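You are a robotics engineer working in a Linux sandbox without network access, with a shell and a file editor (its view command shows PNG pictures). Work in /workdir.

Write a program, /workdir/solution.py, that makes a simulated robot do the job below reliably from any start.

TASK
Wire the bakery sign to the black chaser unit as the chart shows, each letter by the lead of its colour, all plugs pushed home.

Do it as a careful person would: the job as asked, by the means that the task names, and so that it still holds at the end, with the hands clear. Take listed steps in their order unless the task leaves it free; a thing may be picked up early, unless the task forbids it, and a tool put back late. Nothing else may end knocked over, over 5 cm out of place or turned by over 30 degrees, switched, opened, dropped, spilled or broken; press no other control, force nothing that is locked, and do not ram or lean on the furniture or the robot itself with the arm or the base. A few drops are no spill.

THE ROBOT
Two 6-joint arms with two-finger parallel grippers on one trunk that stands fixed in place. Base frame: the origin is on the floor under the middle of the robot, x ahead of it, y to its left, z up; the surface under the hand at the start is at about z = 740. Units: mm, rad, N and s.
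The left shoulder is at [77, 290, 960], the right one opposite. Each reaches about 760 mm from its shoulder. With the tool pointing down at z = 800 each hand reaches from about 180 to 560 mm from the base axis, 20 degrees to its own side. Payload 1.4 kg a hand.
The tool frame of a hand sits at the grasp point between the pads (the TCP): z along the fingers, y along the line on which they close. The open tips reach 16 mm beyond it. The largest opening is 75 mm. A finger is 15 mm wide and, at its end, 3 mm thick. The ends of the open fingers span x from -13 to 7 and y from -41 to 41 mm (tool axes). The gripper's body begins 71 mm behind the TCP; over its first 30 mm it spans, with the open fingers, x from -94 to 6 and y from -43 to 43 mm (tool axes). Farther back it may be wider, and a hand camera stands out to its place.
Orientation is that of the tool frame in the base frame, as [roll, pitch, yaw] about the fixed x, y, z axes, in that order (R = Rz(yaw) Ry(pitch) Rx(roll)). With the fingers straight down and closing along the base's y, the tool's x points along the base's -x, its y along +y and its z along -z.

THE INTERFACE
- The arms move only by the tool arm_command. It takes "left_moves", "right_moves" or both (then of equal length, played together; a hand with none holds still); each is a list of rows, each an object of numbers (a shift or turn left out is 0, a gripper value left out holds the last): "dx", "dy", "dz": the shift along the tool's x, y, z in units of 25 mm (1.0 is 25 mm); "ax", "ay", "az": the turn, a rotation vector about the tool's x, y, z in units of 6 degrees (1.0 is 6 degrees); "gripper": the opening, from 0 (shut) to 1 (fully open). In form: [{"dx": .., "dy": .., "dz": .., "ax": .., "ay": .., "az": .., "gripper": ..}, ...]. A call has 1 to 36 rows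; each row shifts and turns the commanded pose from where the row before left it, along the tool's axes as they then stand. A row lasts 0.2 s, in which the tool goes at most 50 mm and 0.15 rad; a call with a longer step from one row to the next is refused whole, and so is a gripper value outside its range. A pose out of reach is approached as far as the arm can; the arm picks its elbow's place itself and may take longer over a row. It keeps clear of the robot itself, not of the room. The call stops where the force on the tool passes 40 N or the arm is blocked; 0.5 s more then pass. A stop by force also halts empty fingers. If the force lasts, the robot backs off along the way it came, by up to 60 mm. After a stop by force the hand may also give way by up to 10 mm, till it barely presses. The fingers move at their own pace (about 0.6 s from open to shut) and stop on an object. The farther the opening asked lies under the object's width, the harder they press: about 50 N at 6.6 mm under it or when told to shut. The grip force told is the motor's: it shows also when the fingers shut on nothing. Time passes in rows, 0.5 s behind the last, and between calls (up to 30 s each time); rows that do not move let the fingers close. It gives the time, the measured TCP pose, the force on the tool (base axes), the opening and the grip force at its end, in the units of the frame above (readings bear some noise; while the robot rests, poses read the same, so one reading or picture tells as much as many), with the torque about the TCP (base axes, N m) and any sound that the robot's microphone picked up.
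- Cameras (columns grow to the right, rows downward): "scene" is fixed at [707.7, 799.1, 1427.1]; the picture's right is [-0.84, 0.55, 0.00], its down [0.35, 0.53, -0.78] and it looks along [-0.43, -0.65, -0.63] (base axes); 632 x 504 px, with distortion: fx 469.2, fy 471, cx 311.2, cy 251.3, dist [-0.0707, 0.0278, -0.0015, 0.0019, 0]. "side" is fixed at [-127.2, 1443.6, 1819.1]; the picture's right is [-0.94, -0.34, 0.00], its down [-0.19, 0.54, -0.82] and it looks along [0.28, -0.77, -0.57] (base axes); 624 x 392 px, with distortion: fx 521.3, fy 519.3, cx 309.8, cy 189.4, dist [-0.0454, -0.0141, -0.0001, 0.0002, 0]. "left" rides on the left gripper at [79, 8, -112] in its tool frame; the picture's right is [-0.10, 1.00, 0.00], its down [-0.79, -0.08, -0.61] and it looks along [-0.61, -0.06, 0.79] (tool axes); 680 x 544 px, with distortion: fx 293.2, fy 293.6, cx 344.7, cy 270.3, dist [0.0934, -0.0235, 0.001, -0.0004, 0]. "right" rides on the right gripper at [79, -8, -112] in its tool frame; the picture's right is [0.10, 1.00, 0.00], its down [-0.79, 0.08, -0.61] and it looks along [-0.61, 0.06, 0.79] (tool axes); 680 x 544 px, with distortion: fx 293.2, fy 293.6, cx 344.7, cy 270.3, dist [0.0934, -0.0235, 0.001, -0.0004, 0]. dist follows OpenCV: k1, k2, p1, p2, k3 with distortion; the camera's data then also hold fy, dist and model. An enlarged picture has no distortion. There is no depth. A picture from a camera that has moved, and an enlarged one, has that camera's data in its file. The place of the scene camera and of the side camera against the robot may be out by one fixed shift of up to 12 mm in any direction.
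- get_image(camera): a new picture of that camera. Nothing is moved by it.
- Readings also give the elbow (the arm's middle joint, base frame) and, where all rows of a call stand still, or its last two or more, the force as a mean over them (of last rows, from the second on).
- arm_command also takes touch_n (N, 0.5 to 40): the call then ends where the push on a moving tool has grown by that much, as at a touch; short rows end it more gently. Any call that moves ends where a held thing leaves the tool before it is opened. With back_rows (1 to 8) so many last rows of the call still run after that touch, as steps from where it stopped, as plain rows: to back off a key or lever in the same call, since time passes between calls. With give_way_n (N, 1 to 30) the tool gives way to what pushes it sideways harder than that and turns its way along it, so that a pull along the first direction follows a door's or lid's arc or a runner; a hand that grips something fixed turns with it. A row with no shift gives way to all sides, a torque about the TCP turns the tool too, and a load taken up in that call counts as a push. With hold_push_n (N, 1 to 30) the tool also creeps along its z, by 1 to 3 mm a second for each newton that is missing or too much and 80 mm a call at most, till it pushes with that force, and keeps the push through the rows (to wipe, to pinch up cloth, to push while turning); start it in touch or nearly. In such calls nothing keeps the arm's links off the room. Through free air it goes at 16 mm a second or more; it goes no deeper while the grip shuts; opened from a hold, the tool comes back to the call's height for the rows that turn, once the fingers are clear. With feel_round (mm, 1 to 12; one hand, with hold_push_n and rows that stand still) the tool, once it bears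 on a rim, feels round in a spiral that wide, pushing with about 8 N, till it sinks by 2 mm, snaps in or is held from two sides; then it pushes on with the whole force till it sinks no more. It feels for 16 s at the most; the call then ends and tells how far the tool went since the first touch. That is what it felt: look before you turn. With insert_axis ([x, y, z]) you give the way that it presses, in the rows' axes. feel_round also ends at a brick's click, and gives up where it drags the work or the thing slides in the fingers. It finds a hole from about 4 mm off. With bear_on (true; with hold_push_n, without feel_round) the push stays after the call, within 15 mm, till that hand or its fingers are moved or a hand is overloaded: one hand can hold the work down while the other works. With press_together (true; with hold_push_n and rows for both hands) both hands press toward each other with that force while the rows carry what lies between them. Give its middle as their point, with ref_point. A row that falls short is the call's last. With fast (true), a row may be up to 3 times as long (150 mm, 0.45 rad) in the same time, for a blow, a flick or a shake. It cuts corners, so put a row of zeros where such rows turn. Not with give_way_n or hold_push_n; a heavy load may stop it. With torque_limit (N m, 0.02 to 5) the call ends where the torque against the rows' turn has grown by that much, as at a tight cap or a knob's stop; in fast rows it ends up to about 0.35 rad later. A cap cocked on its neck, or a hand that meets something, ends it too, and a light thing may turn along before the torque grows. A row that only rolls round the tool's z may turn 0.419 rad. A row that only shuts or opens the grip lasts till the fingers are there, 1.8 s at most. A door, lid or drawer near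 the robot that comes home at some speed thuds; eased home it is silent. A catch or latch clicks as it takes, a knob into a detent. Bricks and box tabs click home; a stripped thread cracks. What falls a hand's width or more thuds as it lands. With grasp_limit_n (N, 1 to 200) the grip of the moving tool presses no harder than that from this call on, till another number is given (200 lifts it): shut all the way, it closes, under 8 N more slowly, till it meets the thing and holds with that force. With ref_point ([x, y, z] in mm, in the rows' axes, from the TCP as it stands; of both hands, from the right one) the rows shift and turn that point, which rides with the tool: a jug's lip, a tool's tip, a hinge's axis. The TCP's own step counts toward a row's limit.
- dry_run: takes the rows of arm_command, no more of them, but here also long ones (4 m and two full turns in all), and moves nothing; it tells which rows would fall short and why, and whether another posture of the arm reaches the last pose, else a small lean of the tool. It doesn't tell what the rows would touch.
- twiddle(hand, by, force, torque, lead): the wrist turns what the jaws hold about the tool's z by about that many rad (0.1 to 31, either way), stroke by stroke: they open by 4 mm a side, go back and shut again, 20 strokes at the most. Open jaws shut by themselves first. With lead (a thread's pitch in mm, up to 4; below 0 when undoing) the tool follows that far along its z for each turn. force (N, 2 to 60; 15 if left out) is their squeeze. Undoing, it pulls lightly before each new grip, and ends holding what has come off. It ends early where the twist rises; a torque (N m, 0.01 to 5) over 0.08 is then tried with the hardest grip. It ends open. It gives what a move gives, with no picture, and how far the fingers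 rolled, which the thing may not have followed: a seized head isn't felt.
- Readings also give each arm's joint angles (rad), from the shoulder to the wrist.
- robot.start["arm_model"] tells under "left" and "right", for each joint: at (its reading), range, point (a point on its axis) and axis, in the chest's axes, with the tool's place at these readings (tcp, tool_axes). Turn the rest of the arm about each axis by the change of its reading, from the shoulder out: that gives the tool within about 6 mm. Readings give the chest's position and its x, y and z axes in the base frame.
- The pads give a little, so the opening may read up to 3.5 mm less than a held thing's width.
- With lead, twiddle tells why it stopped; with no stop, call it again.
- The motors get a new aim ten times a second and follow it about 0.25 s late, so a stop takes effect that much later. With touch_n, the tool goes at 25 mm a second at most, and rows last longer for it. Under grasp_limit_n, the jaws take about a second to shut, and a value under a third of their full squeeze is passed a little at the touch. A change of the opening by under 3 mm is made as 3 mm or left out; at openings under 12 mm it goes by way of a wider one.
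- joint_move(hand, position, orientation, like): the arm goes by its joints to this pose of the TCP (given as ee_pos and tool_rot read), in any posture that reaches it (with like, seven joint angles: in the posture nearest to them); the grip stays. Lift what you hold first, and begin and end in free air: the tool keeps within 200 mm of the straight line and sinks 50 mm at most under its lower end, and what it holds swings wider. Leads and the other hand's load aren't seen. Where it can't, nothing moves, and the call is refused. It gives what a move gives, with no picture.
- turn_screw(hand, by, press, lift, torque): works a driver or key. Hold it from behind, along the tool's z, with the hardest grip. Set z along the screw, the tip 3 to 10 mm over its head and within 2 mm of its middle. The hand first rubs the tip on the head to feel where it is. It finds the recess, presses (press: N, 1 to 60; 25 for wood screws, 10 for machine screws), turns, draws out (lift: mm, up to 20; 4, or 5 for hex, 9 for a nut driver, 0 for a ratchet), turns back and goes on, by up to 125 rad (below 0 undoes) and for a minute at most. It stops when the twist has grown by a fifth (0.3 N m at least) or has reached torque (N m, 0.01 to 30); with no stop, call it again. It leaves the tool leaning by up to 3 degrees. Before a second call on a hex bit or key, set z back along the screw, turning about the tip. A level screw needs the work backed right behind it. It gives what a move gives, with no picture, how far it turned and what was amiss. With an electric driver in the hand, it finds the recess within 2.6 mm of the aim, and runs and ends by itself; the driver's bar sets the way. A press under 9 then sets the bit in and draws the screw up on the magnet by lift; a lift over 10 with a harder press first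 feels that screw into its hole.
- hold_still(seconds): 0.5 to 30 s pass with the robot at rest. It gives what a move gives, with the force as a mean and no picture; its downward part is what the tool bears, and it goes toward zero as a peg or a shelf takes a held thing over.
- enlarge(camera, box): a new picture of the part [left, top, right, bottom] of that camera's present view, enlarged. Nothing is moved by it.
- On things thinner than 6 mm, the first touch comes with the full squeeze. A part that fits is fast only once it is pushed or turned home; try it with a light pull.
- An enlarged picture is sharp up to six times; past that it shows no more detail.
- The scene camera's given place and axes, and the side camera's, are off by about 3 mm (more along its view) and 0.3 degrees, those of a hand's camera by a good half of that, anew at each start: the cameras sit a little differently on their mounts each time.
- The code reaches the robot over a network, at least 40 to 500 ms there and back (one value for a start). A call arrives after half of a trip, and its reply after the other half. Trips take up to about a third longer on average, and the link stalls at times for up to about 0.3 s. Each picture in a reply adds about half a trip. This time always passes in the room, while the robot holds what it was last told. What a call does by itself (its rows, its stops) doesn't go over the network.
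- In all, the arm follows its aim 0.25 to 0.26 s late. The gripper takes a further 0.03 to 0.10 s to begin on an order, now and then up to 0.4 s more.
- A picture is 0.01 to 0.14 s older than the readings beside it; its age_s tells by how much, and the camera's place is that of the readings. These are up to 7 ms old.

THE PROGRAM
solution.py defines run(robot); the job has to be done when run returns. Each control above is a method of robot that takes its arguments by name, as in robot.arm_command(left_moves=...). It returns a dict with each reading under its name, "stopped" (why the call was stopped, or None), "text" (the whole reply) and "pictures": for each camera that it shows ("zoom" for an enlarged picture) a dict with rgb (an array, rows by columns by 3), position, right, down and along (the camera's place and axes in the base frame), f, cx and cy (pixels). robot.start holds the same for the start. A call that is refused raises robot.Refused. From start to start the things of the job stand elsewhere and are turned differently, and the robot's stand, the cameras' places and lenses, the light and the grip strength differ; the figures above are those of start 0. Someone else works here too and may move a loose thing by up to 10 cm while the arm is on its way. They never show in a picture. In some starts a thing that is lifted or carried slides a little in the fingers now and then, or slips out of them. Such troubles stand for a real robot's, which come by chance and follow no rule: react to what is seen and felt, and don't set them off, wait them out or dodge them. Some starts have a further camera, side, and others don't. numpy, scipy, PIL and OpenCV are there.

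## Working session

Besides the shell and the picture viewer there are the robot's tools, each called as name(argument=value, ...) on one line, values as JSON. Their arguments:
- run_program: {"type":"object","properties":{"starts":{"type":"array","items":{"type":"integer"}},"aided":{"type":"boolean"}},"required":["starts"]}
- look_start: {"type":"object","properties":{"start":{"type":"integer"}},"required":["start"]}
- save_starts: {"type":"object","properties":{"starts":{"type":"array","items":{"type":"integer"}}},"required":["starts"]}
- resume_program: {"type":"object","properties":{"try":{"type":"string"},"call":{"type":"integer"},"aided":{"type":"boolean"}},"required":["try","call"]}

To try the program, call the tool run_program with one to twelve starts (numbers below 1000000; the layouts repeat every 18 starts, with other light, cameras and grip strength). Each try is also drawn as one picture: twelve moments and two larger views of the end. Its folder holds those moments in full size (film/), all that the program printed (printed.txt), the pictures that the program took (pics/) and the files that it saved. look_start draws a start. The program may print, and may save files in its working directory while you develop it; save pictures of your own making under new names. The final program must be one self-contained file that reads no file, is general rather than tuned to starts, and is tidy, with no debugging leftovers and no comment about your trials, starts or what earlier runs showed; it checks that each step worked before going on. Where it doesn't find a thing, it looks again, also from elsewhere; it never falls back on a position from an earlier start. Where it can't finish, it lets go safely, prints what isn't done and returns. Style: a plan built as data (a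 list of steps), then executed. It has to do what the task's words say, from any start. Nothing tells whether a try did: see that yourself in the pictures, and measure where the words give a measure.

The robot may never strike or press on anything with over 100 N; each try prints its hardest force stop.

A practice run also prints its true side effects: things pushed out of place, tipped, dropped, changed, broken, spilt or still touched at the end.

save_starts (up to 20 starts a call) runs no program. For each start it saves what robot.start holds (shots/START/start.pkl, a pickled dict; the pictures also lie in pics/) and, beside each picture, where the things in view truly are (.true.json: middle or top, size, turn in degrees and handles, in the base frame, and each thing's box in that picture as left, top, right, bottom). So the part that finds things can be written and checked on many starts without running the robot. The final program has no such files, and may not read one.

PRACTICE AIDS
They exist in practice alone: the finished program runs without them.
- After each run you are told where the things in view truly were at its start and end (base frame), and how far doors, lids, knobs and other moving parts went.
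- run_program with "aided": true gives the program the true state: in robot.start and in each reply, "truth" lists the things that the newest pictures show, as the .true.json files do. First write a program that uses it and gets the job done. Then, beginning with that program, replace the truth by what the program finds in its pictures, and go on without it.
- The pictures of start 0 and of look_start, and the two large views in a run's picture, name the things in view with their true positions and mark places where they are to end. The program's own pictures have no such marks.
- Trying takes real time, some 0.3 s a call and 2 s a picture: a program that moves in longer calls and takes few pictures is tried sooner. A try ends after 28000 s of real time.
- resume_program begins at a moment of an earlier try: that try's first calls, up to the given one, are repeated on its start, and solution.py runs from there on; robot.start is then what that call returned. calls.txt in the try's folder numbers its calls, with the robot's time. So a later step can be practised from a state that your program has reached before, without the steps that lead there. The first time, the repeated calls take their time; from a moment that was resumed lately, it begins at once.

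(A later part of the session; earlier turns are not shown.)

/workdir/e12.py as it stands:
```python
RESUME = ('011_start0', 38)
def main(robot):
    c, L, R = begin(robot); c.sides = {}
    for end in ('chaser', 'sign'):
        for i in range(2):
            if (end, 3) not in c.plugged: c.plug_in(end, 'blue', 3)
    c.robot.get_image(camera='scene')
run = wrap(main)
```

View /workdir/v/m.png

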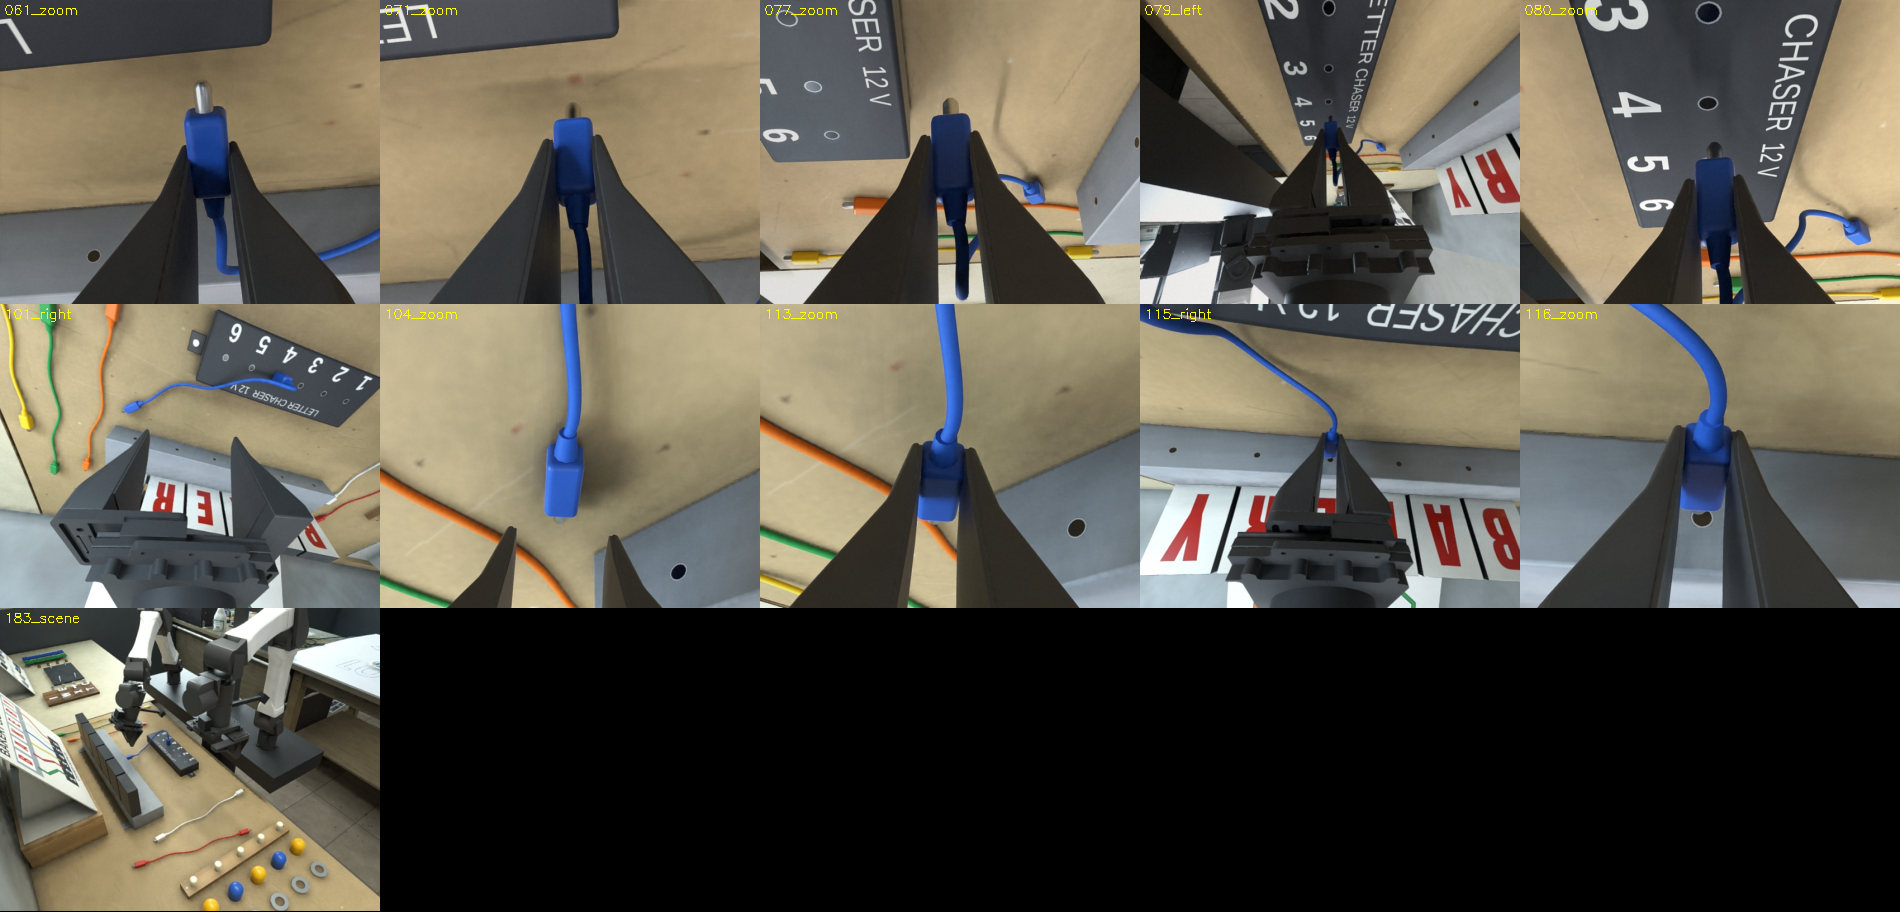

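```bash
cd /workdir && ls && wc -l src/*.py dev.py e12.py build.sh && cat build.sh && cat src/10_base.py src/30_arm.py
```

```text
__pycache__
a1.py
a10.py
a11.py
a12.py
a13.py
a14.py
a15.py
a16.py
a17.py
a2.py
a3.py
a4.py
a5.py
a6.py
a7.py
a8.py
a9.py
ba1.py
ba2.pkl
ba2.py
build.sh
core.py
dev.py
e1.py
e10.py
e11.py
e12.py
e2.py
e3.py
e4.py
e5.py
e6.py
e7.py
e8.py
e9.py
em.py
gauge.py
head7.py
head9.py
kin0.py
lib0.py
m2.py
m3.py
measure.py
montage.py
pics
pics.py
replay.py
runs
sfm.py
shots
solution.py
src
src_v1
start0
t1.py
truth.py
v
vis0.py
  134 src/10_base.py
  118 src/20_marks.py
  307 src/30_arm.py
  252 src/40_plug.py
   67 src/50_room.py
   72 src/55_pin.py
  381 src/60_job.py
   80 dev.py
    8 e12.py
    6 build.sh
 1425 total
#!/bin/bash
# build.sh [experiment.py]; without an argument: the final program (lines marked #dev are left out)
cd /workdir
cat src/*.py > core.py
if [ -n "$1" ]; then cat core.py dev.py "$1" > solution.py; else grep -v '#dev$' core.py > solution.py; fi
python3 -m py_compile solution.py
import cv2
import numpy as np
from scipy.ndimage import gaussian_filter1d
from scipy.spatial.transform import Rotation

X, Y, Z = np.eye(3)
TABLE = 740.0
SIDE = {"left": 1, "right": -1}

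# The rig's frame lies amid the chaser's sockets: x toward the sign, y toward socket 1, z up.
CHASER_TOP = 36.0
SIGN_FACE = 174.4
CHASER_SOCKETS = np.array([[0, 100 - 40 * k, 0] for k in range(6)], float)
SIGN_SOCKETS = np.array([[SIGN_FACE, 205 - 82 * k, -7.2] for k in range(6)], float)
DIGITS = np.array([[-27.57, 100.2, 0], [-27.13, 60.09, 0], [-26.81, 19.44, 0],
                   [-26.88, -20.49, 0], [-26.5, -59.77, 0], [-26.82, -99.43, 0]])
DIGIT_AREAS = np.array([106.5, 126.9, 125.8, 124.5, 138.6, 138.2])
MARKS = np.vstack([DIGITS, CHASER_SOCKETS, SIGN_SOCKETS])


class Trouble(Exception):
    """A step did not come off."""


# ---------------------------------------------------------------- geometry

def unit(v):
    return np.asarray(v, float) / np.linalg.norm(v)


def turn(vector):
    return cv2.Rodrigues(np.asarray(vector, float))[0]


def turn_of(matrix):
    return Rotation.from_matrix(matrix[:3, :3]).as_rotvec()


def frame(position=(0, 0, 0), axes=np.eye(3)):
    pose = np.eye(4)
    pose[:3, :3], pose[:3, 3] = axes, position
    return pose


def inv(pose):
    return frame(-pose[:3, 3] @ pose[:3, :3], pose[:3, :3].T)


def apply(pose, points):
    return np.asarray(points, float) @ pose[:3, :3].T + pose[:3, 3]


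def about(point, spin, shift=(0, 0, 0)):
    """The motion that turns by the vector spin about a point and then shifts."""
    axes = turn(spin)
    return frame(point - axes @ point + shift, axes)


def moved(pose, shift):
    return frame(pose[:3, 3] + shift, pose[:3, :3])


def squared(columns):
    u, _, v = np.linalg.svd(np.array(columns, float).T)
    return u @ v


def hand_pose(position, yaw=0.0, tilt=0.0, roll=0.0):
    """Fingers down, then leant forward by tilt and turned about the vertical by yaw (degrees)."""
    axes = Rotation.from_euler("ZYX", [yaw, -tilt, roll], degrees=True).as_matrix()
    return frame(position, axes @ np.diag([-1.0, 1.0, -1.0]))


def between(a, b, share):
    axes = a[:3, :3] @ turn(share * turn_of(inv(a) @ b))
    return frame(a[:3, 3] + share * (b[:3, 3] - a[:3, 3]), axes)


def apart(a, b):
    """The distance in mm and the angle in degrees between two poses."""
    return np.linalg.norm(a[:3, 3] - b[:3, 3]), np.degrees(np.linalg.norm(turn_of(inv(a) @ b)))


def heading(vector):
    return np.degrees(np.arctan2(vector[1], vector[0]))


def wrapped(degrees):
    return (degrees + 180) % 360 - 180


def disc(radius):
    return cv2.getStructuringElement(cv2.MORPH_ELLIPSE, (2 * int(radius) + 1,) * 2)


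class View:
    """A picture with its camera, whose pose has the axes right, down and along."""

    def __init__(self, picture):
        self.rgb = picture["rgb"]
        self.lens = np.array([[picture["f"], 0, picture["cx"]],
                              [0, picture.get("fy", picture["f"]), picture["cy"]], [0, 0, 1.0]])
        self.dist = np.array(picture.get("dist", np.zeros(5)), float)
        self.told = frame(picture["position"], squared([picture[k] for k in ("right", "down", "along")]))
        self.pose = self.told

    def pixels(self, points, pose=None):
        q = apply(inv(self.pose if pose is None else pose), points)
        depth = np.maximum(q[..., 2], 1e-3)
        x, y = q[..., 0] / depth, q[..., 1] / depth
        r = np.minimum(x * x + y * y, 3.0)
        k1, k2, p1, p2 = self.dist[:4]
        k = 1 + k1 * r + k2 * r * r
        u = x * k + 2 * p1 * x * y + p2 * (r + 2 * x * x)
        v = y * k + p1 * (r + 2 * y * y) + 2 * p2 * x * y
        return np.stack([u * self.lens[0, 0] + self.lens[0, 2], v * self.lens[1, 1] + self.lens[1, 2]], -1)

    def rays(self, pixels):
        flat = cv2.undistortPoints(np.asarray(pixels, float).reshape(-1, 1, 2), self.lens, self.dist).reshape(-1, 2)
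        return np.c_[flat, np.ones(len(flat))] @ self.pose[:3, :3].T

    def shows(self, points, margin=0):
        uv = self.pixels(points)
        return ((uv >= margin) & (uv <= np.array(self.rgb.shape[1::-1]) - 1 - margin)).all(-1)

    def flat(self, middle, across, down, half_width, half_height, step, image=None):
        """The picture drawn on a plane, and the place of each of its pixels."""
        u = np.arange(-half_width, half_width + step / 2, step)
        v = np.arange(-half_height, half_height + step / 2, step)
        places = middle + u[None, :, None] * across + v[:, None, None] * down
        table = np.clip(self.pixels(places), -9, 9999).astype(np.float32)
        drawn = cv2.remap(self.rgb if image is None else image, table, None, cv2.INTER_LINEAR)
        return drawn.astype(np.float32), places


# ---------------------------------------------------------------- an arm, and how its true pose differs from its readings

OFFSET_SPREAD = np.radians([1.3, 0.5, 0.6, 2.0, 2.0, 2.0])
SAG = np.array([0, 0.0008, 0, 0.009, 0.008, 0])
SAG_SPREAD = np.array([0, 0.0005, 0.001, 0.003, 0.005, 0])
PLAY = np.array([0.002] * 3 + [0.5] * 3)
UNKNOWNS = 48
STIFFNESS = np.array([80, 80, 80, 10, 10, 10.0])
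SLACK = np.radians([0.25, 0.55, 0.35, 0.4, 0.38, 0.3])


class Arm:
    """One arm's readings and chain. Its errors are six numbers a joint, the joints' sag and the camera's seat."""

    def __init__(self, name, start):
        model = start["arm_model"][name]
        self.name, self.side = name, SIDE[name]
        self.used = [i for i, axis in enumerate(model["axis"]) if np.any(axis)]
        chest = frame(start["chest position"], squared(start["chest axes"]))
        self.rest = np.array(model["at"])[self.used]
        self.limits = np.array(model["range"])[self.used]
        self.points = apply(chest, np.array(model["point"])[self.used])
        self.axes = np.array([chest[:3, :3] @ unit(model["axis"][i]) for i in self.used])
        self.tool = chest @ frame(model["tcp"], squared(model["tool_axes"]))
        self.base = self.points[0]
        self.errors = np.zeros(UNKNOWNS)
        self.read(start)
        self.aim, self.bias = self.joints, np.zeros(6)
        self.home = hand_pose([270, 360 * self.side, 980])
        self.ready = self.solve(hand_pose([380, 220 * self.side, 840], 0, 10))
        self.first = View(start["pictures"][name])
        self.eye = inv(self.told) @ self.first.told
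        bench = bench_colour(self.first.rgb)
        self.balance = BENCH_TONE * bench[1] / bench

    def read(self, reply):
        axes = Rotation.from_euler("xyz", reply[self.name + "_tool_rot"]).as_matrix()
        self.told = frame(reply[self.name + "_ee_pos"], axes)
        self.joints = np.array(reply[self.name + "_joint angles"])[self.used]
        finer = self.solve(self.told, margin=-0.1)
        self.joints = self.joints if finer is None else finer
        self.width = reply[self.name + "_grip_width"]
        self.force = np.array(reply[self.name + "_ft_force"])

    def chain(self, joints):
        """The tool's pose, and each joint's point and axes (the first is the one it turns about)."""
        motion, points, bases = np.eye(4), [], []
        for point, axis, angle in zip(self.points, self.axes, joints - self.rest):
            other = unit(np.cross(axis, X if abs(axis[2]) > 0.7 else Z))
            points.append(apply(motion, point))
            bases.append(np.array([axis, other, np.cross(axis, other)]) @ motion[:3, :3].T)
            motion = motion @ about(point, axis * angle)
        return motion @ self.tool, np.array(points), np.array(bases)

    def slopes(self, joints, point=(0, 0, 0)):
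        """How a point of the tool moves (mm) and the tool turns with each joint."""
        tool, points, bases = self.chain(joints)
        return np.vstack([np.cross(bases[:, 0], apply(tool, point) - points).T, bases[:, 0].T])

    def yielding(self, joints, push, point=(0, 0, 0)):
        """How far the joints give way when a point of the tool pushes with a force (N)."""
        return self.slopes(joints, point)[:3].T @ push / 1000 / STIFFNESS

    def solve(self, target, joints=None, margin=0.0):
        """Joint angles that reach a pose, or None."""
        joints = self.joints if joints is None else joints
        low, high = self.limits[:, 0] + margin, self.limits[:, 1] - margin
        last = np.inf
        for count in range(40):
            tool, points, bases = self.chain(joints)
            miss = np.r_[(target[:3, 3] - tool[:3, 3]) / 200, turn_of(target @ inv(tool))]
            size = np.linalg.norm(miss)
            if size < 2e-4:
                return joints
            if count > 8 and size > 0.98 * last:
                break
            slopes = np.vstack([np.cross(bases[:, 0], tool[:3, 3] - points).T / 200, bases[:, 0].T])
            step = slopes.T @ np.linalg.solve(slopes @ slopes.T + 1e-3 * np.eye(6), miss)
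            joints, last = np.clip(joints + step * min(1, 0.5 / (np.abs(step).max() + 1e-9)), low, high), size
        return None

    def error_motions(self, joints):
        """For each joint its point, its usual sag, and what one unit of each unknown does there."""
        tool, points, bases = self.chain(joints)
        masses = [(1, 1.47, points[1:3].mean(0)), (2, 0.98, points[2:4].mean(0)), (3, 0.47, points[3:5].mean(0)),
                  (4, 0.4, points[5]), (5, 0.8, apply(tool, [-38, 0, -95]))]
        parts = []
        for j, (point, base) in enumerate(zip(points, bases)):
            lever = sum(mass * (place - point) for link, mass, place in masses if link >= j)
            torque = 9.81e-3 * np.cross(lever, -Z) @ base[0]
            built = 1.0 if j < 5 else 0.0
            effect = np.zeros((6, UNKNOWNS))
            effect[:3, 6 * j:6 * j + 3] = base.T * [OFFSET_SPREAD[j], 0.003 * built, 0.003 * built]
            effect[3:, 6 * j + 3:6 * j + 6] = base.T * 0.8 * built
            effect[:3, 36 + j] = base[0] * torque * SAG_SPREAD[j]
            parts.append((point, np.r_[base[0] * torque * SAG[j], 0, 0, 0], effect))
        return parts

    def error(self, parts):
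        """The motion that takes the tool from where it is read to where it is."""
        total = np.eye(4)
        for point, usual, effect in parts:
            motion = usual + effect @ self.errors
            total = total @ about(point, motion[:3], motion[3:])
        return total

    @property
    def seat(self):
        return frame(self.errors[45:] * 1.5, turn(self.errors[42:45] * 0.003))

    @property
    def pose(self):
        return self.error(self.error_motions(self.joints)) @ self.told

    def camera(self, view):
        """The pose of this hand's camera at a view, and how it changes with each unknown."""
        pose = self.error(view.parts) @ view.told @ self.seat
        slopes = np.zeros((6, UNKNOWNS))
        for point, _, effect in view.parts:
            slopes[:3] += effect[:3]
            slopes[3:] += effect[3:] + np.cross(effect[:3].T, pose[:3, 3] - point).T
        slopes[:3, 42:45] = pose[:3, :3] * 0.003
        slopes[3:, 45:] = pose[:3, :3] * 1.5
        return pose, slopes

    def joints_for(self, target, joints=None):
        """What the joints have to read for the tool to be at a pose, or None."""
        joints = self.joints if joints is None else joints
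        for _ in range(3):
            last, joints = joints, self.solve(inv(self.error(self.error_motions(joints))) @ target, joints)
            if joints is None or np.abs(joints - last).max() < 0.01:
                break
        return joints


def rows_through(poses, step, swing, grip=None):
    """The rows that lead straight from each pose to the next, at most step mm and swing rad at a time."""
    rows = []
    for a, b in zip(poses, poses[1:]):
        distance, angle = apart(a, b)
        count = max(1, int(np.ceil(max(distance / step, np.radians(angle) / swing))))
        for i in range(count):
            change = inv(between(a, b, i / count)) @ between(a, b, (i + 1) / count)
            values = np.r_[change[:3, 3] / 25, np.degrees(turn_of(change)) / 6]
            rows.append(dict(zip(("dx", "dy", "dz", "ax", "ay", "az"), map(float, values))))
    if grip is not None:
        rows[0]["gripper"] = float(np.clip(grip / 75, 0, 1))
    return rows


class Cell:
    """The robot at its bench: it moves, looks, and keeps the rig's pose and the arms' errors up to date."""

    def __init__(self, robot):
        self.robot = robot
        self.arms = {name: Arm(name, robot.start) for name in SIDE}
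        self.rig = None
        self.sightings = []
        self.snaps = 0

    def command(self, arm, rows, aim=None, **options):
        """Runs rows that end at the joint angles aim, and tells whether they did."""
        for i in range(0, len(rows), 36):
            reply = self.robot.arm_command(**{arm.name + "_moves": rows[i:i + 36]}, **options)
            for each in self.arms.values():
                each.read(reply)
            self.snaps += "snap" in str(reply.get("heard"))
            if reply["stopped"]:
                arm.aim = arm.joints
                return False
        arm.aim = arm.aim if aim is None else aim
        return "out of reach" not in reply["text"]

    def drive(self, arm, stops, step=30, swing=0.12, grip=None, push=None, point=(0, 0, 0), **options):
        """Moves through joint angles in one call. The command leads each joint by its slack, and by what
        it will yield to a push (N, at a point of the tool; one for all stops or one for each)."""
        joints, lead, aims = arm.joints, arm.aim - arm.joints, [arm.aim]
        way = np.zeros(6)
        for stop, force in zip(stops, np.broadcast_to(0 if push is None else push, (len(stops), 3))):
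            last, joints = joints, stop
            change = joints - last
            long = np.abs(change).max() > 0.2
            if long:
                before = arm.solve(between(arm.chain(joints)[0], arm.chain(last)[0], 0.2), joints)
                change = change if before is None else joints - before
            way = np.where(np.abs(change) > 0.0008, np.sign(change), way)
            lead = np.where(way != 0, arm.bias + way * SLACK, np.clip(lead, arm.bias - SLACK, arm.bias + SLACK))
            if not long and push is None:
                aims.append(last + lead - 0.2 * way * SLACK)
            aims.append(joints + lead + arm.yielding(joints, force, point))
        aims = np.clip(aims, arm.limits[:, 0], arm.limits[:, 1])
        rows = rows_through([arm.chain(aim)[0] for aim in aims], step, swing, grip)
        done = self.command(arm, rows, aims[-1], **options)
        if done and push is None:
            arm.bias = arm.bias + 0.7 * np.abs(way) * np.clip(joints - arm.joints, -0.03, 0.03)
        return done

    def go(self, arm, *targets, **options):
        """Moves the tool through poses in one call."""
        stops = [arm.joints]
        for target in targets:
            joints = arm.joints_for(target, stops[-1])
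            stops.append(arm.joints_for(target, arm.ready) if joints is None else joints)
            if stops[-1] is None:
                raise Trouble("a pose is out of the %s arm's reach" % arm.name)
        return self.drive(arm, stops[1:], **options)

    def settle(self, arm, target, within=1.0, degrees=1.0, tries=4, point=(0, 0, 0)):
        """Nudges the tool until a point that rides with it is where the target has it."""
        for _ in range(tries):
            now = arm.pose
            if np.linalg.norm(apply(now, point) - apply(target, point)) < within and apart(now, target)[1] < degrees:
                return True
            self.go(arm, target, step=10)
        return np.linalg.norm(apply(arm.pose, point) - apply(target, point)) < 2 * within

    def grip(self, arm, width, **options):
        self.command(arm, [{"gripper": float(np.clip(width / 75, 0, 1))}, {}], **options)

    def look(self, arm, box=None):
        """A picture by a hand's camera, enlarged to a box if one is given, with the camera's true pose."""
        if box is None:
            view = View(self.robot.get_image(camera=arm.name)["pictures"][arm.name])
        else:
            view = View(self.robot.enlarge(camera=arm.name, box=[int(v) for v in box])["pictures"]["zoom"])
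        view.arm, view.parts = arm, arm.error_motions(arm.joints)
        view.pose = arm.camera(view)[0]
        return view

    def look_at(self, arm, plug, around):
        """An enlarged picture of a plug and of what lies within so many mm of it."""
        pixels = arm.first.pixels(apply(plug, CORNERS * (np.r_[PIN_END, BODY[1:]] + around)), arm.pose @ arm.eye @ arm.seat)
        edge = np.array(arm.first.rgb.shape[1::-1])
        low = np.clip(pixels.min(0), 0, edge - 60)
        return self.look(arm, np.r_[low, np.clip(pixels.max(0), low + 50, edge - 1)])

    def sight(self, view, rough=False):
        """Fits a view to the marks that it shows and learns from them. Gives their number."""
        start = view.arm.camera(view)[0]
        view.pose = start
        if rough:
            view.pose, _ = fit_camera(view, start, self.rig, find_marks(view, self.rig, 19), PLAY * 18)
        marks = find_marks(view, self.rig, 6)
        view.pose, marks = fit_camera(view, start, self.rig, marks, PLAY * (18 if rough else 3))
        view.marks = marks
        if len(marks) >= 4:
            self.sightings.append(view)
            self.calibrate()
            view.pose, _ = fit_camera(view, view.arm.camera(view)[0], self.rig, marks, PLAY * 1.5)
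        return len(marks)

    def calibrate(self):
        """Least squares for the rig's pose and both arms' errors over all sightings."""
        first = {name: 4 + UNKNOWNS * i for i, name in enumerate(self.arms)}
        for _ in range(2):
            normal = np.diag(np.r_[1e-4, 1e-4, 4.0, 1.0, np.ones(2 * UNKNOWNS)])
            pull = -np.r_[0, 0, 4.0 * (self.rig[2, 3] - TABLE - CHASER_TOP), 0,
                          np.concatenate([arm.errors for arm in self.arms.values()])]
            for view in self.sightings:
                pose, by_errors = view.arm.camera(view)
                miss, slopes = mark_misses(view, pose, self.rig, view.marks)
                motion = np.zeros((6, len(pull)))
                motion[3:, :3] = -np.eye(3)
                motion[:, 3] = -np.r_[Z, np.cross(Z, pose[:3, 3] - self.rig[:3, 3])]
                motion[:, first[view.arm.name]:first[view.arm.name] + UNKNOWNS] = by_errors
                weight = np.linalg.inv(0.25 ** 2 * np.eye(len(miss)) + (slopes * PLAY ** 2) @ slopes.T)
                if view is not self.sightings[-1]:
                    weight /= max(1.0, miss @ weight @ miss / (len(miss) + 12))
                normal += motion.T @ (slopes.T @ weight @ slopes) @ motion
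                pull += motion.T @ (slopes.T @ weight @ miss)
            change = np.linalg.solve(normal, pull)
            self.rig = about(self.rig[:3, 3], Z * change[3], change[:3]) @ self.rig
            for name, arm in self.arms.items():
                arm.errors = arm.errors + change[first[name]:first[name] + UNKNOWNS]

    def at_rig(self, position, yaw=0.0, tilt=0.0, roll=0.0):
        return self.rig @ hand_pose(position, yaw, tilt, roll)

    def park(self, arm):
        above = moved(arm.pose, Z * max(0.0, 930 - arm.pose[2, 3]))
        self.go(arm, above, arm.home, step=40, grip=75)

    def find_rig(self):
        guess = frame([340, 0, TABLE + CHASER_TOP])
        for name, place in (("left", (290, 20, 985)), ("right", (290, -20, 985)),
                            ("left", (370, 110, 970)), ("right", (370, -110, 970))):
            arm = self.arms[name]
            self.go(arm, hand_pose(place), step=40)
            view = self.look(arm)
            self.rig = find_rig(view, guess)
            if self.rig is not None and self.sight(view, rough=True) >= 8:
                return arm
            self.sightings = []
            self.park(arm)
        raise Trouble("the chaser is not to be seen")

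    def tour(self, arm):
        """Shows the rig to a hand's camera from many postures."""
        s = arm.side
        stops = [((-10, 40, 170), 0, 12, 0), ((0, -30, 100), 0, 25, 0), ((20, 0, 90), -45, 35, 0),
                 ((20, 60, 130), 35, 10, 0), ((0, 150, 150), 0, 10, -22), ((10, 170, 110), -50, 35, 0),
                 ((40, 250, 130), -75, 25, 0), ((0, 300, 190), -35, 10, 0)]
        for count, ((x, y, z), yaw, tilt, roll) in enumerate(stops):
            self.go(arm, self.at_rig([x, s * y, z], s * yaw, tilt, s * roll), step=40)
            self.sight(self.look(arm), rough=count < 5)
```

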